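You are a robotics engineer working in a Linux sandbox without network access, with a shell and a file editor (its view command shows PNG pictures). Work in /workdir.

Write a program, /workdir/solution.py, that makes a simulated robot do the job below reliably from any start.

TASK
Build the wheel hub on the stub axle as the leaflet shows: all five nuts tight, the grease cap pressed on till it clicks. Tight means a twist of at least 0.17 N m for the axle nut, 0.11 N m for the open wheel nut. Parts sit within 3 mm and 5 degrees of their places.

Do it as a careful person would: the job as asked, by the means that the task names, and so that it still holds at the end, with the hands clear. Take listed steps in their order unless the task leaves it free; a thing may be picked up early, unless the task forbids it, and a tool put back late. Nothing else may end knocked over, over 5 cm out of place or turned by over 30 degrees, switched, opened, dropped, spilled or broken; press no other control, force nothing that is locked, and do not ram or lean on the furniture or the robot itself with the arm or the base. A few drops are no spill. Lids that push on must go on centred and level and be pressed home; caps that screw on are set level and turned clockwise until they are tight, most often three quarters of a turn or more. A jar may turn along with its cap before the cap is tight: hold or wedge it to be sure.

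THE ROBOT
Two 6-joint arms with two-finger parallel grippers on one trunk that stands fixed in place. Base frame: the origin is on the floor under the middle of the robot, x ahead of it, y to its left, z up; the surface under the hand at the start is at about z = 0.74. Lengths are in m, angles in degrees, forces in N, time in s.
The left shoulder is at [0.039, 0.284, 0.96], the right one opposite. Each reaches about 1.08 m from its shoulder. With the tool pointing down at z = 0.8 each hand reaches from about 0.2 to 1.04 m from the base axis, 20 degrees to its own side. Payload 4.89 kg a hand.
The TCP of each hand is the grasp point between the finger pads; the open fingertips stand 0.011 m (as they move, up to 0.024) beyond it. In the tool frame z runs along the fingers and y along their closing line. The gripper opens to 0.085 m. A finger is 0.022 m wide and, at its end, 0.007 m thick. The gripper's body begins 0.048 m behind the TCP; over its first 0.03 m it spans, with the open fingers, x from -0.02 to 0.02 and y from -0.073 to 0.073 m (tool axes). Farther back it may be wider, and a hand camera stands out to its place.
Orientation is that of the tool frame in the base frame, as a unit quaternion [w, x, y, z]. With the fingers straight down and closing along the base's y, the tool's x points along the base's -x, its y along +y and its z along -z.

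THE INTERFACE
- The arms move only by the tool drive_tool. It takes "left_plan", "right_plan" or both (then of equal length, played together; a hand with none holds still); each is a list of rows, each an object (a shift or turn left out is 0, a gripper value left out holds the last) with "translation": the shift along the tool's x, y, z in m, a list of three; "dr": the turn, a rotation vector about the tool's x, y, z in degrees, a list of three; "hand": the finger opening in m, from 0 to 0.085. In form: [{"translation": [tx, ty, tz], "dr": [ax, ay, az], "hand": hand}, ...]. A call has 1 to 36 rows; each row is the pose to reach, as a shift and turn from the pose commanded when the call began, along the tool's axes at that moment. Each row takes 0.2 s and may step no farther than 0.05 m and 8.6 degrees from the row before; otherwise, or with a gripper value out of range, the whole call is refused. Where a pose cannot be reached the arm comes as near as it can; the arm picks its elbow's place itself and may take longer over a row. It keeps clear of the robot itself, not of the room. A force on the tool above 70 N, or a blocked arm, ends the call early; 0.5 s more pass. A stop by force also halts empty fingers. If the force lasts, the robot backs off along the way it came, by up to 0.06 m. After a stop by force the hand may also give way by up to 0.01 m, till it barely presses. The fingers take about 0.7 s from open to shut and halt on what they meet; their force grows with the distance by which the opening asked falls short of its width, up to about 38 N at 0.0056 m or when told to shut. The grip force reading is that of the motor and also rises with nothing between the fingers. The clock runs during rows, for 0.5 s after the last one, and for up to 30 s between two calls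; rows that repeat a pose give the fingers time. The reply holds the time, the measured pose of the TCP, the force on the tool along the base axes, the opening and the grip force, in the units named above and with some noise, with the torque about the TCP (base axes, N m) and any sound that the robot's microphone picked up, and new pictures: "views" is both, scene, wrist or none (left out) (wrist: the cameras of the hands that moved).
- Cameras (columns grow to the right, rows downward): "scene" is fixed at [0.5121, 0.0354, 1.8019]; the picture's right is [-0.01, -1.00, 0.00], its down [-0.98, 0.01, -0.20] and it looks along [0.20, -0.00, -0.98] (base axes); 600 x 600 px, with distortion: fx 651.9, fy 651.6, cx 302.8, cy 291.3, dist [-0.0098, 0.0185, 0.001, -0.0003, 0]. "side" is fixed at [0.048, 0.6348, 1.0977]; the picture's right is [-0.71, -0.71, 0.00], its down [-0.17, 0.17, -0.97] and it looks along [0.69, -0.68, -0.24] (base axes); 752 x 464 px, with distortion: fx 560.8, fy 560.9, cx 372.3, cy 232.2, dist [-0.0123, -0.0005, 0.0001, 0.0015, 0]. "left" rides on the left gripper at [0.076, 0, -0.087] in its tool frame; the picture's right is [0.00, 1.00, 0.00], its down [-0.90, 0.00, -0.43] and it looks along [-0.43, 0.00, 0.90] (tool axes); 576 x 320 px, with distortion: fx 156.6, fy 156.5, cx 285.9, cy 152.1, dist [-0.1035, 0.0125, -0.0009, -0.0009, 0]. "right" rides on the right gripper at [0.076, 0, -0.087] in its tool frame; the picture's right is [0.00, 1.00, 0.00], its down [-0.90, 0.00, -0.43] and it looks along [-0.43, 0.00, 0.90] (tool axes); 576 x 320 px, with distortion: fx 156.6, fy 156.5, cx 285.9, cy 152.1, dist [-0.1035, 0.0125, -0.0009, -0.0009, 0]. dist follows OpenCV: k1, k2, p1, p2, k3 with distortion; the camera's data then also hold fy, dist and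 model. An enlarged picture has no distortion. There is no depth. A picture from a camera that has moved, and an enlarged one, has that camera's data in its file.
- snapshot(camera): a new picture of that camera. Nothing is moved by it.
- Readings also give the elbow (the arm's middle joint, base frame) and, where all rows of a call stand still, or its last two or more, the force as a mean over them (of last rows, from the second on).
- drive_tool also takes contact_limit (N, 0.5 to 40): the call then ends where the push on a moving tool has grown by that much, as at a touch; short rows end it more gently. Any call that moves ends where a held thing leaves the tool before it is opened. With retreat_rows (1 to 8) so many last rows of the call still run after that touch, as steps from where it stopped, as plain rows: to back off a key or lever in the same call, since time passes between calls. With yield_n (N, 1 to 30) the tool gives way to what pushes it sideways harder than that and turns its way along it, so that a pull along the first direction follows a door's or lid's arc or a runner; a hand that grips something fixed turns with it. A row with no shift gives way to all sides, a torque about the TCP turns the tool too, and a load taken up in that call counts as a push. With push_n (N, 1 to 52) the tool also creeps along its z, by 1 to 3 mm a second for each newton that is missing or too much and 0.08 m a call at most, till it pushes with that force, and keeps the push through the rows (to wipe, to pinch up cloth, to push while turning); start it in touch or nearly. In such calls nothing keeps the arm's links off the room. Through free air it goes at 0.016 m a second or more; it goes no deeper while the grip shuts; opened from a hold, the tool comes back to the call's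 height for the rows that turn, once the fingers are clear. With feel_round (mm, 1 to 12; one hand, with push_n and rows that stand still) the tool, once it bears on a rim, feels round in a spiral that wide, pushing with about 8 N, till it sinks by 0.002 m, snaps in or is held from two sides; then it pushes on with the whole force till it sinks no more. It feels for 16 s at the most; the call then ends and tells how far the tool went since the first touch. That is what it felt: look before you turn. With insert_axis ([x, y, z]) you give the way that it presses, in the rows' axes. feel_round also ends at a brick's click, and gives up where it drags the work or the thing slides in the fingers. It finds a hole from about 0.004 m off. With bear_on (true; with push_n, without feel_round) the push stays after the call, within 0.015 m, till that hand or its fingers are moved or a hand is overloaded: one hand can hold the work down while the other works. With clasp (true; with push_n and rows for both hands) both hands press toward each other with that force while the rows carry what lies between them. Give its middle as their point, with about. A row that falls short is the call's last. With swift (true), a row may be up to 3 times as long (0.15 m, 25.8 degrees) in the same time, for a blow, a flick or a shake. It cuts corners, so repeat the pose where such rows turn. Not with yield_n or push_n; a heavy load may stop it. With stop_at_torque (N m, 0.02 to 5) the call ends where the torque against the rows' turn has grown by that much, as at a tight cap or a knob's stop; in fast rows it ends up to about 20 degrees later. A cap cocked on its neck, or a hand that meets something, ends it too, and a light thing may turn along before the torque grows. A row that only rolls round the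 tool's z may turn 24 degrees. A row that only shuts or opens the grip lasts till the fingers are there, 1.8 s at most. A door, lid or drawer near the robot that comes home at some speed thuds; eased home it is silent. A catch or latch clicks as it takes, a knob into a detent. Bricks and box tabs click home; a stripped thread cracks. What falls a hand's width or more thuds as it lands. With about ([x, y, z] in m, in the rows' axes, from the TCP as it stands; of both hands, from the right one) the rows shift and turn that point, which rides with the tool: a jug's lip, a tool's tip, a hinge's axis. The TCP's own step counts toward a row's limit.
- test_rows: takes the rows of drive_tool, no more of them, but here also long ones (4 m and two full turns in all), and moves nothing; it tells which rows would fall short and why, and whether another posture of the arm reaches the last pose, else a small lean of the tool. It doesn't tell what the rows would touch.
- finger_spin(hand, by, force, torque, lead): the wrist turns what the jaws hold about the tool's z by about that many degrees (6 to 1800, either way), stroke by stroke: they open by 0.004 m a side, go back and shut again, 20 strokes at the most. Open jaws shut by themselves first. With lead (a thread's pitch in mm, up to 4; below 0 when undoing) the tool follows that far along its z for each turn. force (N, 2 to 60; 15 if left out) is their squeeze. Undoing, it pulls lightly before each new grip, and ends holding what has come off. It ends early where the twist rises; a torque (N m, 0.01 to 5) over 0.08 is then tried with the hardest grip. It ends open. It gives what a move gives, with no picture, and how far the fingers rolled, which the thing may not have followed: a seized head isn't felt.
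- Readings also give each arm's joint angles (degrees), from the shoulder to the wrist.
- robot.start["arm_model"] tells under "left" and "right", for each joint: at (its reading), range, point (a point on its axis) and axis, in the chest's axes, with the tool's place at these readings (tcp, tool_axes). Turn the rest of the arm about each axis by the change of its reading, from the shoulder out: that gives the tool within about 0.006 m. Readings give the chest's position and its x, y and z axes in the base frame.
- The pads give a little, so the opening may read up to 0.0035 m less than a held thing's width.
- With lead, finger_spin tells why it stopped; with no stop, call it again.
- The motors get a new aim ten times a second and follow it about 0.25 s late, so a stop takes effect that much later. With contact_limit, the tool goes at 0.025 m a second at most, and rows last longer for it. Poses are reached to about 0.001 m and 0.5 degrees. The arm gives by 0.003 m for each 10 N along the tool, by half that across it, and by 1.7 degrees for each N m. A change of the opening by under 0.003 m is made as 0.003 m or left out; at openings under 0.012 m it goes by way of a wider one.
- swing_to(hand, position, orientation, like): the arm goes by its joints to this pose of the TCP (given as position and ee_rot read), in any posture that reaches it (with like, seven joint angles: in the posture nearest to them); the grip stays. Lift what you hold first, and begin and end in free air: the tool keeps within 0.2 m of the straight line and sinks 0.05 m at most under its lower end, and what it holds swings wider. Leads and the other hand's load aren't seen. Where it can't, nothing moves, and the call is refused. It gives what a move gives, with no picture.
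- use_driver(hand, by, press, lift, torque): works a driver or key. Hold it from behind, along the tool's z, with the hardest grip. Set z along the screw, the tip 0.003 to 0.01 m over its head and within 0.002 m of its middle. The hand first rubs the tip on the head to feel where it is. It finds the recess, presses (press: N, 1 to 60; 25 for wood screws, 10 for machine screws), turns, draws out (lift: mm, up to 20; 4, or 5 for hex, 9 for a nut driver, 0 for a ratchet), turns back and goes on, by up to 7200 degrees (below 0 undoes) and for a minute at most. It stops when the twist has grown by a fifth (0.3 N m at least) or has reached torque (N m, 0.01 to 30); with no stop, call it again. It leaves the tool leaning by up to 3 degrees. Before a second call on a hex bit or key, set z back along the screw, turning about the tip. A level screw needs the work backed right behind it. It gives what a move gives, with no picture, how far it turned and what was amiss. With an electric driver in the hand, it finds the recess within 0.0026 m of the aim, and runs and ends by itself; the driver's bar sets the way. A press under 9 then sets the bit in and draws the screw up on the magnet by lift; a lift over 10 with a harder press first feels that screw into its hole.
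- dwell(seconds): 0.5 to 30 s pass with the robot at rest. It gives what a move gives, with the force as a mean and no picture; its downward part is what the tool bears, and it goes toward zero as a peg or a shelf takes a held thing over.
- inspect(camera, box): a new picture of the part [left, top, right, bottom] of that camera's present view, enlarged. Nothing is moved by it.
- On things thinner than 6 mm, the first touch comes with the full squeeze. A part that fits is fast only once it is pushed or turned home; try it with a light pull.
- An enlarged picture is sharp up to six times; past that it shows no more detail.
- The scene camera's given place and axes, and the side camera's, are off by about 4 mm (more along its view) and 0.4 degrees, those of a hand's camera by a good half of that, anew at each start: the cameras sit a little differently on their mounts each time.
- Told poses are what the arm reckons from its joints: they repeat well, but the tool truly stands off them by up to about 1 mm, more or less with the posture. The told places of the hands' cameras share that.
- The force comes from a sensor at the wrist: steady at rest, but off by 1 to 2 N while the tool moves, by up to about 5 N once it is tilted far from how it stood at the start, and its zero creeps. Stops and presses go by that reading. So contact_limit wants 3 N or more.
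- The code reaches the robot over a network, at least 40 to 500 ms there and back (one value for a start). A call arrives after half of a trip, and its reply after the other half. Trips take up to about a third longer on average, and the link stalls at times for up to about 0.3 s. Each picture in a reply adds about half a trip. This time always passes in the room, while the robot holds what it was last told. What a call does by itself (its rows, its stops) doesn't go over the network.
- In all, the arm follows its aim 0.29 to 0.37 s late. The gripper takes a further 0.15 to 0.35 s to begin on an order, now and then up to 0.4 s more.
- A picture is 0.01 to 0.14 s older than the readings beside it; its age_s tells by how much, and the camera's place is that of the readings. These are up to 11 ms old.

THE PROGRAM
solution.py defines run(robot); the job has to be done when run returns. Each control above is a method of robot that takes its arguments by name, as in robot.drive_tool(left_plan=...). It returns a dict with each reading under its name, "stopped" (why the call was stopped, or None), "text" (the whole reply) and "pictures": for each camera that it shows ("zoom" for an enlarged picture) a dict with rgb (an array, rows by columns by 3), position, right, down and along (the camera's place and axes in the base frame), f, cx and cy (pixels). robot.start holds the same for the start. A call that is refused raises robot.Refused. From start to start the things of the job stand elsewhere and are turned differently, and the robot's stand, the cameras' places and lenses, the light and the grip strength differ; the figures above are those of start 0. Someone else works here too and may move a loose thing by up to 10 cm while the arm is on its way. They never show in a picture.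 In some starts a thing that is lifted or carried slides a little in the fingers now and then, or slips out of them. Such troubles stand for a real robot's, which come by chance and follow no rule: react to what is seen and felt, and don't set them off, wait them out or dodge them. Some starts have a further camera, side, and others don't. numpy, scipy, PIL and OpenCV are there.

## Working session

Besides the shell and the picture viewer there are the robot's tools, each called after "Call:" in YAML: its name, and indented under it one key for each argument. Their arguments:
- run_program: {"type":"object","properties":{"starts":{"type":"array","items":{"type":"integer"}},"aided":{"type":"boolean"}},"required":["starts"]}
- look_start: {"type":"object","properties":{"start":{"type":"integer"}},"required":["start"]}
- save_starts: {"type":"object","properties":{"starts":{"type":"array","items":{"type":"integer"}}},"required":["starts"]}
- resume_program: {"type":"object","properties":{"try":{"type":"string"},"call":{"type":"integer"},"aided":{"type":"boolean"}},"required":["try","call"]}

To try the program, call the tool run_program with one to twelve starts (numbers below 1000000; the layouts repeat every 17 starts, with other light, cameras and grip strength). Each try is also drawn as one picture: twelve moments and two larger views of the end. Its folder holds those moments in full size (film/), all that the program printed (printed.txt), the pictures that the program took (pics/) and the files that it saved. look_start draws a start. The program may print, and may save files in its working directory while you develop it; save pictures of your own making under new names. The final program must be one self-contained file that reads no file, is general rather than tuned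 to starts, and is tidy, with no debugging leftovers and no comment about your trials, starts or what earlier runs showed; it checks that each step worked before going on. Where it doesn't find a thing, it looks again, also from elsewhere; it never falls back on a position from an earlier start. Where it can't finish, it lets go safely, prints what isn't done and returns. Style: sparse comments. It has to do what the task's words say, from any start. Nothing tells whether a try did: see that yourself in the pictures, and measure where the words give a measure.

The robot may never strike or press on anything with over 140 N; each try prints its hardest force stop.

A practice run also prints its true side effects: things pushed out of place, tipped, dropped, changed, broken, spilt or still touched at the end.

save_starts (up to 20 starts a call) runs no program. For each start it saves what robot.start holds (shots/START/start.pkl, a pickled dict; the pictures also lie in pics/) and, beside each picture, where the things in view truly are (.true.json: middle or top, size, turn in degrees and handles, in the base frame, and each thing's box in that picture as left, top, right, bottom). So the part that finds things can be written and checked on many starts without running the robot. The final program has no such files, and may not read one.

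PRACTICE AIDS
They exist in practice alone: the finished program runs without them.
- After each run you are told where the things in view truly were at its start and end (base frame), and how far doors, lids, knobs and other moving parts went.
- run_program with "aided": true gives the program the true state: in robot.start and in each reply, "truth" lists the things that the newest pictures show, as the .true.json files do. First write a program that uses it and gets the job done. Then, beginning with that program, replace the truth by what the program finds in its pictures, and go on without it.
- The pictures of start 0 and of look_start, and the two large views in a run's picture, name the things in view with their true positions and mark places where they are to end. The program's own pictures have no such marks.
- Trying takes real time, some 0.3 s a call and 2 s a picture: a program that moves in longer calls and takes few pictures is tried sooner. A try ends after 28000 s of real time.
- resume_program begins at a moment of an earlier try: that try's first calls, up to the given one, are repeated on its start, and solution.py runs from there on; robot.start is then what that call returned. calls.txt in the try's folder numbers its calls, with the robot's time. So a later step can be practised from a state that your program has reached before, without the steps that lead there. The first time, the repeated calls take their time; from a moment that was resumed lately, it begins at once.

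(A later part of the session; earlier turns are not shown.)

```bash
cd /workdir && cat src/d_bench.py
```

```text
TABLE = 0.74
AREA = np.array([0.78, 0.05, TABLE]), (0.36, 0.52)
LEAFLET_AREA = np.array([1.1, 0.1, TABLE]), (0.25, 0.4)
PARTS = {BEARING: 2, SPACER: 1, HUB: 1, WASHER: 1, AXLE_NUT: 1, CAP: 1, WHEEL_NUT: 4, PEG: 1}
SURE, DOUBTFUL = 0.72, 0.45
FLANGE_TOP, PEG_SHOULDER = 22.3 * MM, 17 * MM
ASIDE = 0.122


def studs_of(hub):
    return [Body(STUD, hub.world(about_z(a) @ [0.07, 0, FLANGE_TOP]), hub.R @ about_z(a)) for a in range(0, 360, 90)]


def clearance(points, bodies, enough=0.02):
    least = enough
    for body in bodies:
        near = np.linalg.norm(points - body.middle, axis=1) < body.shape.radius + body.shape.height / 2 + enough
        if near.any():
            least = min(least, body.distance(points[near]).min() - (0.01 if body.shape is LEAFLET else 0))
    return least


class Bench:
    """What is known to stand on the table."""

    def __init__(self):
        self.level = TABLE
        self.axle = self.leaflet = self.extent = None
        self.loose, self.fitted, self.phantoms, self.blocked = [], [], [], []

    @property
    def hub(self):
        return next((b for b in self.fitted if b.shape is HUB), None)

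    @property
    def fixtures(self):
        plate = self.axle and Body(PLATE, self.axle.p, self.axle.R)
        return [b for b in (self.axle, plate, self.leaflet) if b] + self.fitted

    def around(self, part=None):
        return [b for b in self.fixtures + self.loose if b is not part]

    def left_over(self, shape):
        return PARTS[shape] - sum(b.shape is shape for b in self.fitted)

    def turn_hub(self, number, p):
        """Follows the hub, with its nuts, to where that stud is now."""
        turn = about_z(bearing_of(p - self.hub.p) - 90 * number - self.hub.yaw)
        for body in self.fitted:
            if body.shape in (HUB, WHEEL_NUT):
                body.p, body.R = self.axle.p + turn @ (body.p - self.axle.p), turn @ body.R

    def ground(self, points):
        """The points, dropped on the table, the axle's plate, the peg's foot or the fitted hub's flange."""
        z = np.full(len(points), self.level)
        for body in self.around():
            if body.shape in (PLATE, PEG):
                _, half, _, top = body.shape.tubes[0, :4]
                z[np.abs(body.local(points)[:, :2]).max(1) < half] = self.level + top
        if self.hub:
            z[(gap(points, self.hub.p) < HUB.radius) & (points[:, 2] > self.hub.p[2])] = self.hub.p[2] + FLANGE_TOP
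        return np.c_[points[:, :2], z]

    def scan(self, view, poses, places, step, count):
        """Fits to the likeliest few of the poses, tried at all the places."""
        if not len(places):
            return []
        middle = view.at_height(np.array(view.rgb.shape[1::-1]) / 2, self.level)
        peaks = view.search([b.shifted(middle) for b in poses], places - middle, step, count=count)
        others = [b for b in self.fixtures if b.shape is not poses[0].shape]
        return [view.refine(b, 1.2 * step, 90 if b.shape is HUB else 12, others, 0.004)
                for b in peaks if b.match > 0.15]

    def find_large(self, view, shape, span, area=AREA):
        step = 0.004 if shape.radius < 0.1 else 0.008
        places = lattice(step, *area[1]) + area[0]
        found = self.scan(view, yaws(Body(shape, np.zeros(3)), span, np.degrees(step / shape.radius)),
                          places[view.shows(places, -150)], step, 4)
        best = max(found, key=lambda b: b.match, default=None)
        log('large', best, [round(b.match, 2) for b in found])  #D
        return best if best and best.match > 0.65 else None

    def spot(self, view, poses, earlier=None):
        """What a picture shows of the given poses of small things; where it has changed, a fainter likeness will do."""
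        step = 0.002
        places = lattice(step, *AREA[1]) + AREA[0]
        places = self.ground(np.vstack([places, places[gap(places, self.axle.p) < HUB.radius] + 0.1 * UP]))
        places = places[view.shows(places, 10)]
        places = places[view.busy(places, 0.015, earlier) | view.busy(places, 0.033, earlier)] if len(places) else places
        places = places[view.unhidden(places + 0.005 * UP, filter(None, (self.leaflet, self.hub)))]
        for body in self.loose:
            if self.trust(body) > SURE and body.shape is not PEG:
                places = places[gap(places, body.middle) > body.shape.radius + 0.005]
        found = []
        for group in filter(None, poses):
            room = min(group[0].shape.radius, 0.02 if group[0].tilt < 45 else 0.007) + 0.024
            found += self.scan(view, group, places[gap(places, self.axle.p) > room], step, 6)
        for body in found:
            body.match *= min(1, 1.5 * len(view.visible_edges(body, self.fixtures)) / (1 + len(view.visible_edges(body))))
            if earlier:
                body.match = max(body.match, 0.3 + body.match / 2)
        return [b for b in found if b.match > DOUBTFUL and view.shows(b.world(b.shape.edges[:, :3])).mean() > 0.9]

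    def trust(self, body):
        """A candidate's match, less for each time that a close look found nothing there."""
        return body.match - 0.25 * sum(b.shape is body.shape and gap(b.middle, body.middle) < 0.012 for b in self.phantoms)

    def take_stock(self, candidates):
        """Keeps the best candidates, as many of each kind as there are, and none that overlap."""
        self.loose = []
        for body in sorted(candidates, key=lambda b: -self.trust(b) - 4 * b.shape.radius):
            rivals = [b for b in self.loose + self.fitted if {b.shape, body.shape} != {PEG, WASHER}]
            rivals += [stud for b in rivals if b.shape is HUB for stud in studs_of(b)]
            apart = all(gap(b.middle, body.middle) > 0.7 * max(min(b.shape.radius, 0.035), body.shape.radius) + 0.006
                        for b in rivals)
            if apart and sum(b.shape is body.shape for b in self.loose) < self.left_over(body.shape):
                self.loose.append(body.resting_on(self.ground(body.middle[None])[0]))
        log('stock', *[f'{b.shape.name}({b.middle[0]*1000:.0f},{b.middle[1]*1000:.0f},{b.lowest*1000:.0f}{" T" if b.tilt > 20 else ""} {b.match:.2f})' for b in self.loose])  #D
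        for peg in [b for b in self.loose if b.shape is PEG]:
            self.loose = [Body(WASHER, peg.p + UP * PEG_SHOULDER, match=b.match)
                          if b.shape is WASHER and gap(b.p, peg.p) < 0.012 else b for b in self.loose]

    def unfound(self):
        return [shape for shape in PARTS if shape is not PEG
                and sum(b.shape is shape and self.trust(b) > SURE for b in self.loose) < self.left_over(shape)]

    def way_out(self, pose, part):
        """The level move, along the fingers' faces, that takes a part out from under the fitted hub's flange."""
        if part and self.hub and part.lowest < self.hub.p[2] and gap(part.middle, self.axle.p) < ASIDE:
            along = unit(np.cross(pose.R[:, 1], UP))
            return 0.06 * along * np.sign(along @ (part.middle - self.axle.p))
        return np.zeros(3)

    def room(self, hand, pose, part=None):
        """How well the hand clears everything but the part on its way to a pose; below 0 if it can't go."""
        joints, out = hand.wrist(pose.p, pose.R), self.way_out(pose, part)
        if joints is None or hand.wrist(np.r_[(pose.p + out)[:2], self.level + 0.17], pose.R) is None:
            return -1.0
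        surface = pose.shape.surface()
        points, others = pose.world(surface), self.around(part)
        if part:
            points[:, 2] = np.maximum(points[:, 2], part.lowest + 0.005)
        way = [out * s for s in (0, 1 / 3, 2 / 3) if out.any()] + [out + UP * h for h in (0, 0.02, 0.04, 0.06)]
        return min(clearance(np.vstack([points + shift for shift in way]), others),
                   clearance(points, [part] if part else []) + 0.01,
                   clearance(joints, others, 0.08) - 0.06, joints[:, 2].min() - self.level - 0.06,
                   points[surface[:, 2] < -0.02, 2].min() - self.level)

    def roomiest(self, hand, poses, part=None):
        """The pose that best combines ease and room, with its cost; None if there is no room at all."""
        best, least = None, np.inf
        for effort, pose in sorted(((hand.effort(pose), pose) for pose in poses), key=lambda pair: pair[0]):
            if effort > least:
                break
            room = self.room(hand, pose, part)
            cost = effort + 2.5 * max(0, 12 - room / MM)
            if room > 2 * MM and cost < least:
                best, least = pose, cost
                best.room = room  #D
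        return best, least

    def grip(self, hand, part, to_mount):
        """The best pose in which to take a part, and its cost; only to shift it, the fingers may be well skewed."""
        shape, upright = part.shape, part.tilt < 8
        if to_mount and not upright:
            return None, np.inf
        most = 63 if not to_mount else 18 if shape is WASHER else 0
        if upright:
            turns = part.yaw + np.arange(30, 390, 60) if shape.sides else np.arange(0, 360, 10)
        else:
            turns = bearing_of(part.axis) + np.arange(0, 360, 10 if part.tilt > 150 else 90 if shape is WHEEL_NUT else 180)
        outcomes = {}
        for skew in np.radians(np.arange(-most, most + 1, 9)):
            height = shape.grip_height if skew == 0 or shape is HUB else -0.005 if shape is WASHER else 0.003
            if 45 < part.tilt < 135:
                height = max(0.003, shape.radius - 0.016)
            elif not upright:
                height = part.middle[2] - part.lowest - shape.height / 2 + min(height, 0.003)
            pad = np.r_[part.middle[:2], part.lowest + height + 0.01 * np.cos(skew) + 0.0112 * abs(np.sin(skew))]
            for yaw in turns:
                R = attitude(yaw) @ turned((0, skew, 0))
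                pose = Body(Gripper(shape.width + PLAY + (0 if upright else 0.004)),
                            pad - R[:, 2] * (fingertip(shape.width) - 0.01), R)
                load = part.relative_to(pose)
                tilt_left = load.carried_by(Body(None, np.zeros(3), righting(load))).tilt
                outcomes.setdefault(10 * round(tilt_left / 10), []).append(pose)
        for penalty in sorted(outcomes):
            pose, cost = self.roomiest(hand, outcomes[penalty], part)
            if pose:
                return pose, cost + penalty
        return None, np.inf

    def free_places(self, shape, near, hand):
        """Places for a part that the given hand reaches squarely, the roomy and near ones first."""
        low, high = self.extent
        places = lattice(0.015, *(high - low) / 2) + np.r_[(low + high) / 2, self.level]
        places = places[(gap(places, hand.base) < 0.87) & (gap(places, self.axle.p) > ASIDE + shape.radius + 0.003)]
        rooms = [b.distance(places) - 0.03 if b.shape is LEAFLET else gap(places, b.middle) - b.shape.radius
                 for b in self.around()] + [gap(places, p) - 0.05 for p in self.blocked]
        room = np.min(rooms + [gap(places, self.axle.p) - 0.11], 0) - shape.radius
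        cost = gap(places, near) + 10 * np.maximum(0, 0.04 - room)
        return [places[k] for k in np.argsort(cost) if room[k] > 0.012]
```

```bash
cd /workdir && cat src/c_hand.py && cat src/e_job.py
```

```text
CAMERA_AT = np.array([0.0757, 0.0, -0.0867])
CAMERA_AXES = camera_axes({'right': (0, 1, 0), 'down': (-0.9023, 0, -0.431), 'along': (-0.431, 0, 0.9023)})
OPEN = 0.085
PLAY = 0.013
CAMERA_SIDE_LEAN = np.radians(36)
HULL = np.vstack([Gripper(OPEN).surface(), Gripper(0).surface()])


class Setback(Exception):
    """Something went wrong that a fresh look and another try may mend."""


def attitude(yaw, lean=(0, 0, 0)):
    """The tool pointing down, turned by yaw and then leaned by a rotation vector."""
    return turned(lean) @ about_z(yaw) @ DOWN


def righting(load):
    """The tool's attitude, at yaw 0, that stands its load up or at least lays it down."""
    axis = load.carried_by(Body(None, np.zeros(3), DOWN)).axis
    lean = swing(axis, UP if axis[2] > 0.55 else unit(axis * (1, 1, 0)) if axis[2] > -0.83 else -UP)
    return attitude(0, lean * min(1, CAMERA_SIDE_LEAN / max(-lean[1], 1e-6)))


class Hand:
    """One arm with its gripper and camera; load is the held part, in the tool's frame."""

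    def __init__(self, robot, readings, side):
        self.robot, self.readings, self.side = robot, readings, side
        self.lens = robot.start['pictures'].get(side) or robot.snapshot(camera=side)['pictures'][side]
        self.sign = 1 if side == 'left' else -1
        self.base = np.array([0.06, 0.42 * self.sign, 0.96])
        self.rest = np.array([0.32, 0.55 * self.sign, 1.0])
        self.mount = Body(None, CAMERA_AT, CAMERA_AXES)
        self.aim, self.load, self.sounds = self.tool, None, []

    def call(self, name, **arguments):
        try:
            reply = getattr(self.robot, name)(**arguments)
        except self.robot.Refused as refusal:
            raise Setback(f'{name} was refused: {refusal}') from refusal
        self.readings.update(reply)
        self.sounds.append(str(reply.get('heard')))
        trace(self, name, arguments, reply)  #D
        return reply

    def reading(self, name):
        return np.array(self.readings[f'{self.side}_{name}'])

    @property
    def width(self):
        return float(self.reading('grip_width'))

    @property
    def tool(self):
        R = Rotation.from_quat(np.roll(self.reading('ee_rot'), -1)).as_matrix()
        return Body(Gripper(self.width), self.reading('position'), R)

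    @property
    def held(self):
        return self.load.carried_by(self.tool)

    @property
    def hull(self):
        return HULL if self.load is None else np.vstack([HULL, self.load.world(self.load.shape.edges[:, :3])])

    def heading(self, p):
        """The yaw at which the wrist is in the middle of its range, with the hand at p."""
        reach = max(gap(p, self.base), 0.15)
        return bearing_of(p - self.base) + np.degrees(np.arcsin(0.127 / reach)) * self.sign

    def wrist(self, p, R):
        """Where the three wrist joints are for a pose; None if the arm can't take it with ease."""
        last = p - 0.242 * R[:, 2]
        ahead, aside, _ = about_z(self.heading(last)).T
        link = unit(np.cross(R[:, 2], aside))
        first = last - 0.1 * link
        stretch = np.hypot((first - self.base) @ ahead, first[2] - self.base[2])
        roll = max(angle_between(-link, R[:, 0]), abs(self.angles(p, R)[0] - self.heading(p)))
        if stretch < 0.8 and roll < 165:
            return np.array([last, first, first + 0.127 * self.sign * aside])

    def angles(self, p, R):
        lean = swing(-UP, R[:, 2])
        yaw = bearing_of((turned(-lean) @ R @ DOWN)[:, 0])
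        return self.heading(p) + wrapped(yaw - self.heading(p)), lean

    def effort(self, pose):
        """How unwelcome a pose is, in degrees of lean."""
        (yaw, lean), now = self.angles(pose.p, pose.R), self.angles(self.aim.p, self.aim.R)[0]
        return np.degrees(np.linalg.norm(lean)) + 0.03 * abs(yaw - self.heading(pose.p)) + 0.02 * abs(yaw - now)

    def holding(self, place, yaw):
        """The tool's pose at that yaw in which the load rests on the place, upright if it can."""
        R = about_z(yaw) @ righting(self.load)
        load = self.load.carried_by(Body(None, np.zeros(3), R))
        return Body(Gripper(self.width + PLAY), load.resting_on(place).p - load.p, R)

    def rows(self, p, R, step):
        tool = self.aim
        (yaw0, lean0), (yaw1, lean1) = self.angles(tool.p, tool.R), self.angles(p, R)
        turn = abs(yaw1 - yaw0) + np.degrees(np.linalg.norm(lean1 - lean0))
        count = max(1, int(np.ceil(max(np.linalg.norm(p - tool.p) / step, turn / 8))))
        return [(tool.p + s * (p - tool.p), attitude(yaw0 + s * (yaw1 - yaw0), lean0 + s * (lean1 - lean0)))
                for s in np.arange(1, count + 1) / count]

    def plan(self, poses, opening=None):
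        grip = {} if opening is None else {'hand': float(np.clip(opening, 0, OPEN))}
        return {f'{self.side}_plan': [
            {'translation': self.aim.local(p).tolist(), 'dr': np.degrees(rotvec_of(self.aim.R.T @ R)).tolist(), **grip}
            for p, R in poses]}

    def drive(self, poses, opening=None, **options):
        """Plays the poses, and keeps track of the commanded pose, from which the next rows count."""
        reply = self.call('drive_tool', **self.plan(poses, opening), **options)
        (p, R), tool = poses[-1], self.tool
        shift, turn = tool.p - p, rotvec_of(tool.R @ R.T)
        if reply['stopped'] or np.linalg.norm(shift) > 2 * MM or np.linalg.norm(turn) > np.radians(1):
            self.aim = tool
        else:
            self.aim = Body(None, p + shift / 4, turned(turn / 4) @ R)
        if self.load and (self.width < self.load.shape.width / 2 or 'left the tool' in str(reply['stopped'])):
            name, self.load = self.load.shape.name, None
            raise Setback(f'the {name} slipped out of the fingers')
        return reply

    def move(self, p, R=None, step=0.04, opening=None, **options):
        """Goes straight to a pose; tells whether it got there without a stop."""
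        p, R = np.array(p, float), self.aim.R if R is None else R
        poses = self.rows(p, R, step)
        for _ in range(len(poses) // 30):
            if self.drive(poses[:30], opening, **options)['stopped']:
                return False
            poses = self.rows(p, R, step)
        return not self.drive((poses + poses[-1:])[:36], opening, **options)['stopped']

    def stay(self, rows, opening=None, **options):
        reply = self.call('drive_tool', **self.plan([(self.aim.p, self.aim.R)] * rows, opening), **options)
        if 'push_n' in options or reply['stopped']:
            self.aim = self.tool
        return reply

    def shut(self):
        self.stay(1, 0)
        self.stay(1)

    def release(self):
        self.load = None
        self.stay(1, max(self.width + PLAY, 0.03))

    def view(self, points=None, box=None):
        """An enlarged picture of the points from the hand's camera."""
        tool = self.tool
        box = box or box_round(self.lens, self.pixels(points))
        picture = self.call('inspect', camera=self.side, box=box)['pictures']['zoom']
        tool.R = camera_axes(picture) @ CAMERA_AXES.T
        camera = self.mount.carried_by(tool)
        view = View(picture, camera.p, camera.R, [tool])
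        view.tool = tool
        keep(view)  #D
        return view

    def pixels(self, points):
        camera = self.mount.carried_by(self.tool)
        return raw_pixels(self.lens, camera.p, camera.R, points)

    def view_of(self, body, margin, rise=0.0):
        rim = ring((body.shape.radius + margin) / MM, 0, count=12)[:, :3]
        return self.view(body.world(np.vstack([rim - UP * margin / 2,
                                               rim + UP * (body.shape.height + margin / 2 + rise)])))

    def calibrate(self):
        """Finds how the camera sits on the hand from the open fingers in its picture."""
        tool = self.tool
        view = self.view(tool.world(tool.shape.outline(None)[:, :3] * (1, 1.3, 1)))
        tool, view.blockers = view.tool, []
        seen = view.search([tool], lattice(1.5 * MM, 0.009, 0.009, 0.012) @ view.axes.T, 1.5 * MM)[0]
        seen = view.fit(seen, 0.005, 0.3)
        view.draw([seen], f'{count()}_fingers')  #D
        if seen.match > 0.7:
            self.mount = Body(None, view.eye, view.axes).relative_to(seen)
        log('mount', self.side, (self.mount.p - CAMERA_AT) * 1000, np.degrees(rotvec_of(self.mount.R @ CAMERA_AXES.T)), seen.match)  #D
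        return seen.match > 0.7

    def look_at_load(self):
        """Measures how the part sits between the fingers."""
        view = self.view_of(self.held, 0.008)
        guess, across = self.load.carried_by(view.tool), view.tool.R[:, 1]
        for reach, leans in ((0.002, [0]), (0.012, range(-24, 25, 6))):
            poses = [pose.turned(turned(np.radians(a) * across)) for a in leans
                     for pose in yaws(guess, min(guess.shape.period, 12), 3)]
            start = view.search(poses, lattice(MM, reach, 0.002, reach) @ view.tool.R.T, MM)[0]
            seen = view.fit(start, 0.003, 4)
            if angle_between(seen.R[:, 2], guess.R[:, 2]) < 2:
                seen = view.fit(seen.turned(turned(swing(seen.R[:, 2], guess.R[:, 2]))), 0.002, (0.1, 0.1, 4))
            log('load', self.load, '->', seen.relative_to(view.tool))  #D
            view.draw([seen], f'{count()}_load')  #D
            if seen.match > (0.8 if reach < 0.01 else 0.6):
                self.load = seen.relative_to(view.tool)
                return
        raise Setback(f'the {guess.shape.name} sits askew in the fingers')


TRAVEL_HEIGHT = 0.125
WORKPLACE = np.array([(-0.15, -0.3), (0, 0.3)])
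ATTEMPTS = 10


class Handler:
    """Finds the parts and brings them to the left hand."""

    def __init__(self, robot):
        readings = dict(robot.start)
        self.left, self.right = (Hand(robot, readings, side) for side in ('left', 'right'))
        self.scene = robot.start['pictures'].get('scene') or robot.snapshot(camera='scene')['pictures']['scene']
        self.scene_error = np.zeros(3)
        self.bench, self.candidates, self.first_tiles = Bench(), [], []

    def travel(self, hand, p, R, opening=None):
        """Up, across over everything on the table, and gently down."""
        if p is not hand.rest:
            self.park(self.right if hand is self.left else self.left)
        start, end = self.crossing(hand, p, R)
        if gap(start, end) < 0.003 and np.linalg.norm(rotvec_of(R.T @ hand.aim.R)) < 0.05:
            start = end = p + UP * max(0, hand.aim.p[2] - p[2])
        if start[2] > hand.aim.p[2] + MM and not hand.move(start, step=0.015):
            raise Setback('the hand was stopped on its way up')
        for q, T in self.route(hand, end, R):
            if not hand.move(q, T, opening=opening):
                raise Setback('the hand was stopped on its way across')
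        if end[2] > p[2] + MM and not hand.move(p, R, 0.005, contact_limit=8):
            raise Setback('the hand met something on its way down')

    def crossing(self, hand, p, R):
        """The ends of the way across; a load bound for the table is kept low if nothing tall is between."""
        hull, bench = hand.hull, self.bench
        for height in (0.07 if bench.left_over(HUB) else 0.05, TRAVEL_HEIGHT):
            start, end = (q + UP * max(0, bench.level + height - q[2] - (hull @ T[2]).min())
                          for q, T in ((hand.aim.p, hand.aim.R), (p, R)))
            lift = start - hand.aim.p
            if hand.load and end[2] > p[2] + MM and clearance(np.vstack(
                    [q + lift + hull @ T.T for q, T in hand.rows(end - lift, R, 0.015)]), bench.around()) > 0.015:
                break
        return start, end

    def route(self, hand, p, R):
        """The straight way, or one that bends toward the robot to pass the leaflet."""
        rows, hull = hand.rows(p, R, 0.03), hand.hull[::5]
        tent = 1 - np.abs(np.linspace(-1, 1, len(rows) + 1)[1:])
        for bend in (0, 0.04, 0.08, 0.12, 0.16):
            swept = np.vstack([q - (bend * s, 0, 0) + hull @ T.T for s, (q, T) in zip(tent, rows)])
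            if not self.bench.leaflet or clearance(swept, [self.bench.leaflet]) > 0.005:
                q, T = rows[(len(rows) - 1) // 2]
                return [(q - (bend, 0, 0), T), (p, R)] if bend else [(p, R)]
        return [(p, R)]

    def park(self, hand):
        if gap(hand.aim.p, hand.rest) > 0.02:
            self.travel(hand, hand.rest, attitude(0), OPEN)

    def scene_pictures(self):
        """The whole bench from the scene camera, then its enlarged parts."""
        self.park(self.left)
        self.park(self.right)
        eye, axes = np.array(self.scene['position']), camera_axes(self.scene)
        pixels = raw_pixels(self.scene, eye, axes, lattice(0.025, *AREA[1]) + AREA[0])
        boxes = [[0, 0, *self.scene['rgb'].shape[1::-1]]] + tile_boxes(self.scene, pixels)
        return [self.left.call('inspect', camera='scene', box=box)['pictures']['zoom'] for box in boxes]

    def scene_view(self, picture):
        return View(picture, np.array(picture['position']) - self.scene_error, camera_axes(picture))

    def hand_views(self, middle):
        """The bench from the hands' cameras, one viewpoint after another."""
        for turn, (x, y) in product((0, 150), ((-0.05, -0.12), (-0.05, 0.16), (-0.1, -0.35), (0.1, 0))):
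            p = middle + (x, y, 0.2)
            hand = self.left if self.left.wrist(p, attitude(self.left.heading(p))) is not None else self.right
            while hand.wrist(p, attitude(hand.heading(p))) is None:
                p -= 0.02 * unit(p - hand.base)
            self.travel(hand, p, attitude(hand.heading(p) + turn), OPEN)
            region = lattice(0.02, 0.16, 0.16) + np.r_[p[:2], self.bench.level]
            yield from (hand.view(box=box) for box in tile_boxes(hand.lens, hand.pixels(region)))

    def find_axle(self, whole):
        """Finds the stub axle from the scene camera, or else from the hands, and measures it from close by."""
        views = chain([whole], self.hand_views(AREA[0]))
        axle = next(filter(None, (self.bench.find_large(view, AXLE, 90) for view in views)), None)
        if not axle:
            raise Setback('the stub axle is not to be seen')
        for height, margin in ((0.19, 0.03), (0.17, 0.004)):
            self.travel(self.left, axle.p + UP * height, attitude(self.left.heading(axle.p)), OPEN)
            view = self.left.view_of(axle, margin)
            axle = view.refine(axle, margin, 10, height_spread=0.004, lean_spread=0.1)
            log('axle', axle); view.draw([axle], f'{count()}_axle')  #D
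            if axle.match < 0.6:
                raise Setback('the stub axle is not where it was seen')
        return Body(AXLE, axle.p, about_z(axle.yaw))

    def prepare(self):
        """Calibrates the hands' cameras on the fingers and the scene camera on the axle, and takes stock."""
        bench = self.bench
        for hand in (self.left, self.right):
            if not hand.calibrate():
                self.park(hand)
                raise Setback(f'the {hand.side} camera does not show the fingers well')
        pictures = self.scene_pictures()
        whole = self.scene_view(pictures[0])
        keep(whole)  #D
        bench.leaflet = bench.find_large(whole, LEAFLET, 70, LEAFLET_AREA)
        bench.axle = self.find_axle(whole)
        bench.level = bench.axle.p[2]
        shown = whole.fit(whole.refine(bench.axle, 0.03, 0), 0.015, (0.1, 0.1, 5))
        if shown.match > 0.6:
            self.scene_error += shown.p - bench.axle.p
        bench.leaflet = bench.leaflet and self.scene_view(pictures[0]).refine(bench.leaflet, 0.02, 0, height_spread=0.004)
        log('scene error', self.scene_error * 1000, shown, bench.leaflet)  #D
        self.survey(pictures)
        places = np.array([b.p[:2] for b in bench.loose if b.match > SURE] + list(bench.axle.p[:2] + WORKPLACE))
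        bench.extent = places.min(0), places.max(0)

    def survey(self, pictures=None):
        """Takes stock with the scene camera; what stands nowhere is sought on its side where something is new."""
        bench = self.bench
        whole, *tiles = pictures or self.scene_pictures()
        for k, p in enumerate([whole] + tiles): keep(self.scene_view(p), f's{k}')  #D
        bench.loose, bench.blocked = [], []
        hub = bench.find_large(self.scene_view(whole), HUB, 90) if bench.left_over(HUB) else None
        poses = [standing(shape) for shape in PARTS if shape is not HUB and bench.left_over(shape)]
        found = [b for tile in tiles for b in bench.spot(self.scene_view(tile), poses)] + ([hub] if hub else [])
        bench.take_stock(found)
        poses = [fallen(shape) for shape in bench.unfound() for fallen in (lying, upside_down)]
        if any(poses):
            for tile, earlier in zip(tiles, self.first_tiles):
                found += bench.spot(self.scene_view(tile), poses, self.scene_view(earlier))
            bench.take_stock(found)
        self.candidates, self.first_tiles = found, self.first_tiles or tiles

    def search_for(self, shape):
        """Looks from the hands for a part that the scene camera misses."""
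        bench = self.bench
        for view in self.hand_views(bench.axle.p):
            self.candidates += (list(filter(None, [bench.find_large(view, HUB, 90)])) if shape is HUB
                                else bench.spot(view, [standing(shape), lying(shape), upside_down(shape)]))
            bench.take_stock(self.candidates)
            if any(b.shape is shape and bench.trust(b) > SURE for b in bench.loose):
                break

    def look_at(self, hand, part):
        """Measures a loose part with the hand's camera, however it stands or lies."""
        bench, shape, margin = self.bench, part.shape, 0.014
        view, others = hand.view_of(part, margin), bench.fixtures
        bench.loose.remove(part)
        place = bench.ground(part.middle[None])[0]
        places = [place, np.r_[place[:2], bench.level + PEG_SHOULDER]] if shape is WASHER else [place]
        fits = [view.refine(Body(shape, p), margin, 90, others) for p in places]
        fits += [view.refine(b.shifted(place), margin, 0, others) for b in upside_down(shape)]
        for poses, spread in ((lying(shape), 1), (leaning(shape), 10)):
            if poses and max(b.match for b in fits) < 0.88:
                start = view.search([b.shifted(place) for b in poses], lattice(1.5 * MM, margin, margin), 1.5 * MM, others)
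                fits.append(view.fit(start[0], 0.006, (spread, spread, 10), others, (12, 8, 5, 3, 2, 2)))
        seen = max(fits, key=lambda b: b.match)
        log('look', part, '->', seen, [round(b.match, 2) for b in fits]); view.draw([seen], f'{count()}_{shape.name}', others)  #D
        if seen.match < 0.65:
            bench.phantoms.append(part)
            raise Setback(f'the {shape.name} is not where it was seen')
        bench.loose.append(seen)
        return seen

    def pick(self, hand, part, to_mount):
        """Takes a loose part after a close look; tells whether there was room to."""
        bench, shape = self.bench, part.shape
        grip = bench.grip(hand, part, to_mount)[0]
        for _ in range(3):
            if grip is None:
                return False
            log('grip', grip, f'room {grip.room*1000:.1f}')  #D
            rise = UP * (part.highest + 0.035 + fingertip(shape.width) - grip.p[2])
            self.travel(hand, grip.p + bench.way_out(grip, part) + rise, grip.R, grip.shape.opening)
            part = self.look_at(hand, part)
            grip = bench.grip(hand, part, to_mount)[0]
            if grip and (np.linalg.norm(rotvec_of(grip.R.T @ hand.aim.R)) < np.radians(25)
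                         and gap(grip.p + bench.way_out(grip, part), hand.aim.p) < 0.03):
                break
        else:
            return False
        out = bench.way_out(grip, part)
        hand.move(grip.p + out + rise, grip.R, 0.01, grip.shape.opening, contact_limit=8)
        if hand.move(grip.p + out, grip.R, 0.005, contact_limit=8) and out.any():
            hand.move(grip.p, grip.R, 0.005, contact_limit=8)
        if np.linalg.norm(hand.tool.p - grip.p) > (0.007 if shape is WASHER else 0.004):
            raise Setback(f'something is in the way at the {shape.name}')
        hand.shut()
        widest = 2 * shape.radius if shape.sides and part.tilt > 8 else shape.width
        if not shape.width - 0.0035 < hand.width < widest + 0.002:
            raise Setback(f'the fingers did not close squarely on the {shape.name}')
        bench.loose.remove(part)
        hand.load = part.shifted(-hand.tool.R[:, 1] * hand.tool.local(part.middle)[1]).relative_to(hand.tool)
        if out.any() and not hand.move(grip.p + out + UP * 0.006, step=0.005, contact_limit=10):
            raise Setback(f'the {shape.name} catches under the flange')
        return True

    def set_down(self, hand):
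        """Stands the load on a free place where the left hand can take it squarely."""
        bench, shape = self.bench, hand.load.shape
        for place in bench.free_places(shape, hand.tool.p, self.left)[:150]:
            pose = bench.roomiest(hand, [hand.holding(place, yaw) for yaw in range(0, 360, 20)])[0]
            if pose:
                bench.blocked.append(place)
                self.travel(hand, pose.p + UP * 0.035, pose.R)
                if hand.move(pose.p - UP * 0.012, pose.R, 0.004, contact_limit=5) or hand.tool.p[2] > pose.p[2] + 0.012:
                    raise Setback(f'the {shape.name} does not come to rest on the table')
                bench.blocked.pop()
                break
        else:
            hand.move(hand.aim.p + UP * (bench.level - hand.held.lowest - 0.006), step=0.004, contact_limit=5)
        held = hand.held
        hand.release()
        settled = held.turned(turned(swing(held.axis, UP))) if held.tilt < 30 else held
        bench.loose.append(settled.resting_on(np.r_[held.middle[:2], bench.level]))

    def shift(self, part):
        """Moves a part, with either hand, to where the left one can take it squarely."""
        hand = min((self.left, self.right), key=lambda h: self.bench.grip(h, part, False)[1])
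        if self.pick(hand, part, False):
            self.set_down(hand)
        elif part in self.bench.loose:
            self.bench.phantoms.append(part)
            raise Setback(f'neither hand gets at the {part.shape.name}')

    def fetch(self, shape):
        """Ends with a part of that shape in the left hand."""
        bench = self.bench
        needed = SURE if sum(b.shape is shape for b in bench.phantoms) % 3 == 2 else DOUBTFUL
        if not any(b.shape is shape and bench.trust(b) > needed for b in bench.loose):
            self.search_for(shape)
        for _ in range(6):
            parts = [b for b in bench.loose if b.shape is shape]
            if not parts:
                break
            costs = [bench.grip(self.left, b, True)[1] for b in parts]
            cost, part = min(zip(costs, parts),
                             key=lambda pair: (bench.trust(pair[1]) < SURE, pair[0], gap(pair[1].p, self.left.base)))
            if cost == np.inf:
                self.shift(part)
            elif self.pick(self.left, part, True):
                return
        raise Setback(f'no {shape.name} is at hand')

    def let_go(self):
        """Empties the hands, setting down what they carry."""
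        for hand in (self.left, self.right):
            if hand.load:
                self.set_down(hand)
            elif hand.width < OPEN - 0.003:
                hand.release()
```

```bash
cd /workdir && cat src/f_build.py src/dbg.py && cat /tmp/t9.py; cat dev/surv.py dev/off.py dev/ed.py; ls runs
```

```text
class Builder(Handler):
    """Puts the parts on in the leaflet's order; heights are those of undersides, over the table."""

    def attempt(self, step, *arguments):
        """Runs a step, and after a setback looks the bench over and runs it again."""
        for tries in range(ATTEMPTS):
            try:
                if tries:
                    self.let_go()
                    if self.bench.extent:
                        self.survey()
                return step(*arguments, again=tries > 0)
            except Setback as setback:
                log('SETBACK', setback); print('setback:', setback); dump_state(self, 'setback')  #D
                if tries == ATTEMPTS - 1:
                    raise

    def start(self, again):
        self.prepare()

    def seat(self, shape, height):
        return Body(shape, self.bench.axle.p + UP * height)

    def on_spindle(self, seat, rise, margin=0.002):
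        """The part as the left camera shows it at its seat or up to rise above; None if it isn't there."""
        view, others = self.left.view_of(seat, margin + 0.004, rise), self.bench.fixtures
        step = max(0.8 * MM, view.metres_per_pixel(seat.p))
        shifts = lattice(step, margin, margin, rise / 2 + 0.002) + UP * rise / 2
        poses = yaws(seat, seat.shape.period, np.degrees(1.5 * step / seat.shape.radius))
        starts = view.search(poses, shifts, step, others)[0], view.search(poses, lattice(step / 2, MM, MM), step, others)[0]
        seen = max((view.fit(start, (0.001, 0.001, 0.003), (2, 2, 8), others, reaches)
                    for start in starts for reaches in ((6, 4, 3, 2, 2), (2, 2, 2))), key=lambda b: b.match)
        log('spindle', seen, f'off {(seen.p - seat.p) * 1000}'); view.draw([seen], f'{count()}_on', others)  #D
        return seen if seen.match > 0.65 and gap(seen.p, seat.p) < margin + 0.002 else None

    def look_over(self, spindle, seat, margin=0.002, opening=OPEN):
        """Looks for a part anywhere on a spindle, from a second side if need be."""
        hand, tip = self.left, spindle.p + UP * spindle.shape.height
        for turn in (0, 60):
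            self.travel(hand, tip + UP * 0.057, attitude(hand.heading(tip) + turn), opening)
            seen = self.on_spindle(seat, tip[2] - seat.p[2], margin)
            if seen:
                return seen
        return None

    def bring_over(self, p, yaw):
        """Carries the load to the spindle at p and measures it there."""
        hand = self.left
        pose = hand.holding(np.r_[p[:2], self.bench.level + TRAVEL_HEIGHT], yaw)
        self.travel(hand, pose.p, pose.R)
        hand.look_at_load()

    def lower(self, tip, yaw, bottom, home):
        """Slides the load over the spindle's tip until it bears, which has to be below home."""
        hand = self.left
        pose = hand.holding(tip + UP * 0.004, yaw)
        hand.move(pose.p + UP * 0.004, pose.R, 0.005, contact_limit=8)
        hand.move(pose.p, pose.R, 0.002, contact_limit=8)
        for spiral in (2, 3, 4, None):
            hand.move(np.r_[pose.p[:2], hand.tool.p[2] - hand.held.lowest + bottom - 0.004], pose.R, 0.002,
                      contact_limit=6)
            log('lowered', hand.held, 'off', (hand.held.middle - tip)[:2] * 1000, f'lowest {(hand.held.lowest - self.bench.level) * 1000:.1f}')  #D
            if hand.held.lowest < home:
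                return
            if spiral:
                borne = hand.tool.p[2]
                hand.stay(3, push_n=10, feel_round=spiral)
                if hand.tool.p[2] < borne - 0.0015:
                    pose.p = hand.tool.p
                else:
                    hand.move(np.r_[pose.p[:2], borne + 0.002], pose.R, 0.002)
        raise Setback(f'the {hand.load.shape.name} jams on its way down')

    def put_on_axle(self, seat, home):
        axle = self.bench.axle.p
        yaw = self.left.heading(axle)
        self.fetch(seat.shape)
        self.bring_over(axle, yaw)
        self.lower(axle + UP * AXLE.height, yaw, seat.p[2], axle[2] + home)

    def tamp(self, part, seat, force):
        """Presses down a ring that hangs on the axle, with one fingertip on its high side."""
        hand, opening = self.left, 0.046 if part.shape is HUB else 0.024
        heading = hand.heading(seat.p)
        R = attitude(heading + wrapped(bearing_of(part.axis) + 90 - heading, 180))
        top = seat.p + UP * (part.shape.height + fingertip(opening))
        self.travel(hand, top + UP * (part.p[2] - seat.p[2] + 0.01), R, opening)
        hand.move(top - UP * 0.006, R, 0.002, contact_limit=force)

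    def mount(self, shape, height, home, again):
        seat = self.seat(shape, height)
        if not (again and self.look_over(self.bench.axle, seat)):
            self.put_on_axle(seat, home)
            self.left.release()
        for force in (12, 20, 30, None):
            seen = self.look_over(self.bench.axle, seat)
            if seen and seen.p[2] < seat.p[2] + 0.0018 and seen.tilt < 2:
                self.bench.fitted.append(Body(shape, seat.p, about_z(seen.yaw)))
                return
            if not (seen and force):
                raise Setback(f'the {shape.name} is not in its seat')
            self.tamp(seen, seat, force)

    def clear_round_axle(self, again):
        """Moves away what the hub's flange would cover."""
        bench = self.bench
        for _ in range(5):
            self.survey()
            covered = [b for b in bench.loose if b.shape not in (HUB, PEG, WASHER) and bench.trust(b) > DOUBTFUL
                       and gap(b.middle, bench.axle.p) < ASIDE + b.shape.radius - 0.005]
            if not covered:
                return
            for part in covered:
                self.shift(part)
        raise Setback('there is no room round the axle')

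    def take_flats(self, nut):
        """Sets the open fingers squarely round a nut on its thread."""
        hand, shape = self.left, nut.shape
        p = nut.middle + UP * (shape.grip_height - shape.height / 2 + fingertip(shape.width))
        now = hand.angles(hand.aim.p, hand.aim.R)[0]
        yaw = now + wrapped(nut.yaw + 30 - now, 60)
        yaw -= 60 * np.sign(yaw - hand.heading(p)) * (abs(yaw - hand.heading(p)) > 150)
        if hand.width < shape.width + PLAY - 0.003:
            hand.stay(1, shape.width + PLAY)
        if not hand.move(p, attitude(yaw), 0.004, contact_limit=8):
            raise Setback(f'the fingers met something round the {shape.name}')

    def twist(self, torque):
        """Turns the gripped nut on by degrees; tells whether it stood that twist."""
        hand = self.left
        rest = np.mean([hand.stay(1)['left_wrist_torque'][2] for _ in range(3)])
        hand.shut()
        p, (yaw, lean), twists = hand.aim.p, hand.angles(hand.aim.p, hand.aim.R), [0]
        for k in range(1, 20):
            hand.drive([(p, attitude(yaw - k, lean))] * 2)
            twists.append(hand.reading('wrist_torque')[2] - rest)
            if min(twists[-2:]) > torque or twists[-1] > 1.4 * torque:
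                break
        else:
            k = None
        log('twists', np.array(twists), 'rest', rest)  #D
        hand.release()
        return k is not None

    def tighten(self, seat, torque, moved=lambda p: None):
        """Runs down the nut between the fingers, and returns it once it is seated and tight."""
        hand, shape = self.left, seat.shape
        for _ in range(8):
            hand.load = None
            reply = hand.call('finger_spin', hand='left', by=1800, lead=1.5, torque=0.8 * torque)
            hand.aim = hand.tool
            nut = self.on_spindle(seat, 0.022, 0.004)
            if not nut:
                raise Setback(f'the {shape.name} is no longer on its thread')
            seat.p[:2] = nut.p[:2]
            moved(nut.p)
            self.take_flats(nut)
            if 'twist' in str(reply['stopped']):
                if nut.p[2] > seat.p[2] + 0.0025:
                    raise Setback(f'the {shape.name} binds before its seat')
                if self.twist(torque):
                    return nut
        raise Setback(f'the {shape.name} does not come tight')

    def fasten_axle_nut(self, again):
        seat = self.seat(AXLE_NUT, 93.5 * MM)
        seen = again and self.look_over(self.bench.axle, seat)
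        if seen:
            self.take_flats(seen)
        else:
            self.put_on_axle(seat.shifted(UP * 9 * MM), 105 * MM)
        self.bench.fitted.append(self.tighten(seat, 0.3))

    def press_cap(self, again):
        hand, seat = self.left, self.seat(CAP, 84 * MM)
        if not (again and self.look_over(self.bench.axle, seat)):
            hand.sounds.clear()
            self.put_on_axle(seat, 87.5 * MM)
            hand.release()
        top = seat.p + UP * (CAP.height + fingertip(0))
        self.travel(hand, top + UP * 0.012, attitude(hand.heading(top)))
        hand.shut()
        hand.move(top - UP * 0.003, step=0.002, contact_limit=5)
        for force in (15, 25, 35, 45, 52):
            if any('snap' in sound or 'click' in sound for sound in hand.sounds):
                break
            hand.stay(8, push_n=force)
        clicked = any('snap' in sound or 'click' in sound for sound in hand.sounds)
        seen = self.look_over(self.bench.axle, seat)
        if not (clicked and seen and seen.p[2] < seat.p[2] + 0.0025):
            raise Setback('the grease cap has not clicked home')
        self.bench.fitted.append(seat)

    def fasten_wheel_nut(self, number, again):
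        hand, bench = self.left, self.bench
        stud = studs_of(bench.hub)[number]
        yaw = hand.heading(stud.p) + wrapped(stud.yaw - hand.heading(stud.p), 180)
        seen = again and self.look_over(stud, Body(WHEEL_NUT, stud.p), 0.012, WHEEL_NUT.width + PLAY)
        if seen:
            hand.move(np.r_[seen.p[:2], hand.aim.p[2]])
            self.take_flats(seen)
        else:
            self.fetch(WHEEL_NUT)
            self.bring_over(stud.p, yaw)
            view, others = hand.view_of(stud, 0.014), [hand.held] + [b for b in bench.fitted if b.shape is CAP]
            seen = view.refine(stud, 0.012, 0, others, 0.0005, 0.1)
            log('stud', stud, '->', seen); view.draw([seen], f'{count()}_stud', others)  #D
            if seen.match < 0.55:
                raise Setback('the stud is not where it was')
            bench.turn_hub(number, seen.p)
            self.lower(seen.p + UP * STUD.height, yaw, stud.p[2] + 0.01, stud.p[2] + 0.015)
        seat = Body(WHEEL_NUT, np.r_[seen.p[:2], stud.p[2] + 0.0017])
        bench.fitted.append(self.tighten(seat, 0.22, lambda p: bench.turn_hub(number, p)))


def run(robot):
    builder = Builder(robot)
    steps = [('finding the parts', builder.start),
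             ('inner bearing', builder.mount, BEARING, 40 * MM, 70 * MM),
             ('spacer', builder.mount, SPACER, 54 * MM, 70 * MM),
             ('making room for the hub', builder.clear_round_axle),
             ('hub', builder.mount, HUB, 40 * MM, 43 * MM),
             ('outer bearing', builder.mount, BEARING, 76 * MM, 87 * MM),
             ('washer', builder.mount, WASHER, 90 * MM, 100 * MM),
             ('axle nut', builder.fasten_axle_nut),
             ('grease cap', builder.press_cap)]
    steps += [(f'wheel nut {k + 1}', builder.fasten_wheel_nut, number) for k, number in enumerate((0, 2, 1, 3))]
    steps = hook(builder, steps)  #D
    try:
        while steps:
            log('=====', steps[0][0]); dump_state(builder, steps[0][0])  #D
            builder.attempt(*steps[0][1:])
            steps.pop(0)
    except Setback as setback:
        print(f'Not done: {", ".join(step[0] for step in steps)} ({setback}).')
    try:
        builder.let_go()
        builder.park(builder.left)
        builder.park(builder.right)
    except Setback as setback:
        print(f'The hands are not clear: {setback}.')


import pickle
np.set_printoptions(suppress=True, precision=2, linewidth=200)
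_N = [0]
def count(): return f'{_N[0]:04d}'
_LOG = []
def out(*a):
    if not _LOG: _LOG.append(open('log.txt', 'w'))
    print(*a, file=_LOG[0], flush=True)
def log(*a): out('   ', *a)
def keep(view, tag=''):
    s = dict(rgb=cv2.imencode('.png', view.rgb)[1], f=view.f, cx=view.centre[0], cy=view.centre[1], eye=view.eye, axes=view.axes)
    if hasattr(view, 'tool'): s.update(p=view.tool.p, R=view.tool.R, w=view.tool.shape.half * 2e-3)
    pickle.dump(s, open(f'view_{count()}{tag}.pkl', 'wb'))
def trace(h, name, a, r):
    _N[0] += 1
    if name == 'inspect': return
    opts = {k: v for k, v in a.items() if 'plan' not in k}
    plan = a.get(h.side + '_plan')
    extra = [l for l in r['text'].split('\n') if not l.startswith(('time', 'left_', 'right_', 'chest', 'left joints allow', 'right joints allow'))]
    if name == 'test_rows':
        out(f'[{_N[0]}] test_rows', r['text'][:200]); return
    t = h.tool; yaw, lean = h.angles(t.p, t.R)
    out(f'[{_N[0]}] {r.get("time")} {h.side[0].upper()} {name[:6]}', f'n{len(plan)}' if plan else '', f'h{plan[-1]["hand"]*1000:.0f}' if plan and 'hand' in plan[-1] else '', opts or '', (t.p * 1000).round(1), f'yaw {yaw:.1f}', np.degrees(lean[:2]).round(1),
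          'F', np.array(r.get(h.side + '_mean force', h.reading('force'))).round(1), 'T', h.reading('wrist_torque'), f'w {h.width*1000:.1f} g {h.reading("gripper_force")}', ' | '.join(extra).replace('the force on the tool changed by as much as was asked', 'CONTACT').split('; the commanded')[0])

def hook(builder, steps): return steps
def _pack(b): return b and (b.shape.name if b.shape else None, b.p, b.R, b.match)
def _unpack(t): return t and Body(next((v for v in globals().values() if isinstance(v, Shape) and v.name == t[0]), None), *t[1:])
def dump_state(B, tag):
    b = B.bench
    pickle.dump(dict(tag=tag, level=b.level, extent=b.extent, axle=_pack(b.axle), leaflet=_pack(b.leaflet), loose=[_pack(x) for x in b.loose], fitted=[_pack(x) for x in b.fitted],
        err=B.scene_error, hands=[(_pack(h.mount), _pack(h.load)) for h in (B.left, B.right)]), open(f'state_{count()}.pkl', 'wb'))
def load_state(B, path):
    s = pickle.load(open(path, 'rb')); b = B.bench
    b.level, b.extent, b.axle, b.leaflet = s['level'], s['extent'], _unpack(s['axle']), _unpack(s['leaflet'])
    b.loose, b.fitted, B.scene_error = [_unpack(x) for x in s['loose']], [_unpack(x) for x in s['fitted']], s['err']
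    if hasattr(B, 'left'):
        for h, (m, l) in zip((B.left, B.right), s['hands']): h.mount, h.load = _unpack(m), _unpack(l)
import sys,re; sys.path.insert(0,'/workdir/dev')
from off import *
lib.keep=lambda *a:None; lib.log=lambda *a:None
exec(open('/workdir/dev/surv.py').read().split('lib.log=')[1].split('\n',1)[1].split('for a in')[0])
def agree(v,b,others):
    e=v.visible_edges(b,others); px,t=v.project_edges(b,e)
    w=np.c_[t[:,1]**2-t[:,0]**2,-2*t[:,0]*t[:,1]]
    return float((v.sample(v.directions,px[None])[0]*w).sum(1).mean())
def case(run,s,tag):
    d=f'/workdir/runs/{run:03d}_start{s}'
    fs=[f[:-5] for f in sorted(glob.glob(d+'/view_*s0.pkl'))]
    sts=[(int(f[-8:-4]),pickle.load(open(f,'rb'))['tag']) for f in sorted(glob.glob(d+'/state_*.pkl'))]
    n0=tag if isinstance(tag,int) else [n for n,t in sts if t==tag][0]
    n=[f for f in fs if int(f.split('view_')[1][:4])>n0][0]
    B=state(run,s,n0); B.scene_error=np.zeros(3); B.first_tiles=pics(fs[0])[1:]
    b=B.bench; spot=b.spot; rows=[]
    def spy(v,poses,earlier=None):
        r=spot(v,poses,earlier); rows.extend((x,agree(v,x,b.fixtures),v) for x in r); return r
    b.spot=spy; B.survey(pics(n)); ims=[]; done=[]
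    for x,a,v in sorted(rows,key=lambda r:-r[0].match):
        if x.shape is PEG or any(y.shape is x.shape and gap(x.middle,y.middle)<.006 for y in done): continue
        if any(gap(x.middle,y.middle)<.01 and y.match>.8 for y in done): continue
        done.append(x)
        im=v.draw([x],'x',b.fixtures); u=v.pixel(x.middle).astype(int)
        im=cv2.resize(cv2.copyMakeBorder(im,60,60,60,60,0)[max(0,u[1]):u[1]+120,max(0,u[0]):u[0]+120],(150,150))
        cv2.putText(im,f'{x.shape.name[:2]}{"T" if x.tilt>20 else ""} {x.match:.2f} {a:.2f}',(1,13),0,.5,(0,0,255),2); ims.append(im)
    return (ims+[ims[0]*0]*24)[:24]
if __name__=='__main__':
    ims=[]
    for a in sys.argv[2:]:
        r,s,t=a.split(':'); ims+=case(int(r),int(s),int(t) if t.isdigit() else t)
    montage(ims,12,sys.argv[1])
import sys; sys.path.insert(0,'/workdir/dev')
from off import *
import resource
lib.keep=lambda *a:None
out=[]
lib.log=lambda *a: out.append(' '.join(map(str,a)))
def pics(n):
    fs=sorted(glob.glob(n+'*.pkl'),key=lambda f:int(f[len(n):-4])); R=[]
    for f in fs:
        s=pickle.load(open(f,'rb'))
        R.append(dict(rgb=cv2.imdecode(s['rgb'],1),f=s['f'],cx=s['cx'],cy=s['cy'],position=s['eye'],right=s['axes'][:,0],down=s['axes'][:,1],along=s['axes'][:,2]))
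    return R
for a in sys.argv[1:]:
    run,start,*which=map(int,a.split(':'))
    fs=[f[:-5] for f in sorted(glob.glob(f'/workdir/runs/{run:03d}_start{start}/view_*s0.pkl'))]
    first=pics(fs[0])
    for k,n in enumerate(fs):
        num=int(n.split('view_')[1][:4])
        if which and not (k==0 if which[0]==0 else which[0]<num<which[0]+60): continue
        B=state(run,start,num+1); B.scene_error=np.zeros(3); B.first_tiles=first[1:] if k else []
        if not B.bench.axle: B=state(run,start,num+12); B.scene_error=np.zeros(3); B.first_tiles=[]
        t=time.time(); out.clear(); B.survey(pics(n))
        print(run,start,num,f'{time.time()-t:.0f}s',resource.getrusage(0).ru_maxrss//1024,'MB',[l for l in out if 'stock' in l][-1],flush=True)
import sys,time,os,types; sys.path.insert(0,'/workdir/dev')
from util import *
import lib
from lib import *
os.chdir('/tmp')
lib.log=print
class FakeHand(Hand):
    def __init__(s,side,p=(0.6,0,0.9),R=DOWN,w=0.085):
        s.side=side; s.sign=1 if side=='left' else -1; s.base=np.array([0.06,0.42*s.sign,0.96]); s.rest=np.array([0.32,0.55*s.sign,1.0])
        s.aim=Body(None,p,R); s.load=None; s.w=w; s.mount=None
    @property
    def width(s): return s.w
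    @property
    def tool(s): return Body(Gripper(s.w),s.aim.p,s.aim.R)
def state(run,start,n):
    B=Builder.__new__(Builder); B.bench=Bench(); B.left,B.right=FakeHand('left'),FakeHand('right')
    fs=sorted(glob.glob(f'/workdir/runs/{run:03d}_start{start}/state_*.pkl'))
    load_state(B,[f for f in fs if int(f[-8:-4])<=n][-1]); return B
def view(run,start,n): return load_view(f'/workdir/runs/{run:03d}_start{start}/view_{n:04d}.pkl',lib)
def sub(path, old, new):
    s=open(path).read(); assert old in s, (path, old[:60]); open(path,'w').write(s.replace(old,new))
def between(path, a, b, new):
    s=open(path).read(); i=s.index(a); j=s.index(b,i) if b else len(s); open(path,'w').write(s[:i]+new+s[j:])
A,B,C,D,E_,F=['/workdir/src/'+n for n in ('a_shapes.py','b_vision.py','c_hand.py','d_bench.py','e_job.py','f_build.py')]
002_start4
003_start0
004_start0
005_start0
006_start0
007_start0
008_start0
009_start0
010_start0
011_start0
012_start17
012_start18
012_start19
012_start20
012_start21
012_start22
012_start23
012_start24
012_start25
012_start26
012_start27
012_start28
013_start0
014_start0
014_start1
014_start11
014_start2
014_start6
014_start8
015_start29
015_start30
015_start31
015_start32
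015_start33
015_start34
015_start35
015_start36
015_start37
015_start38
015_start39
015_start40
016_start0
016_start1
016_start10
016_start11
016_start2
016_start3
016_start4
016_start5
016_start6
016_start7
016_start8
016_start9
017_start40
018_start41
018_start42
018_start43
018_start44
018_start45
018_start46
018_start47
018_start48
018_start49
018_start50
018_start51
018_start52
019_start0
019_start10
019_start3
019_start4
019_start5
019_start7
```

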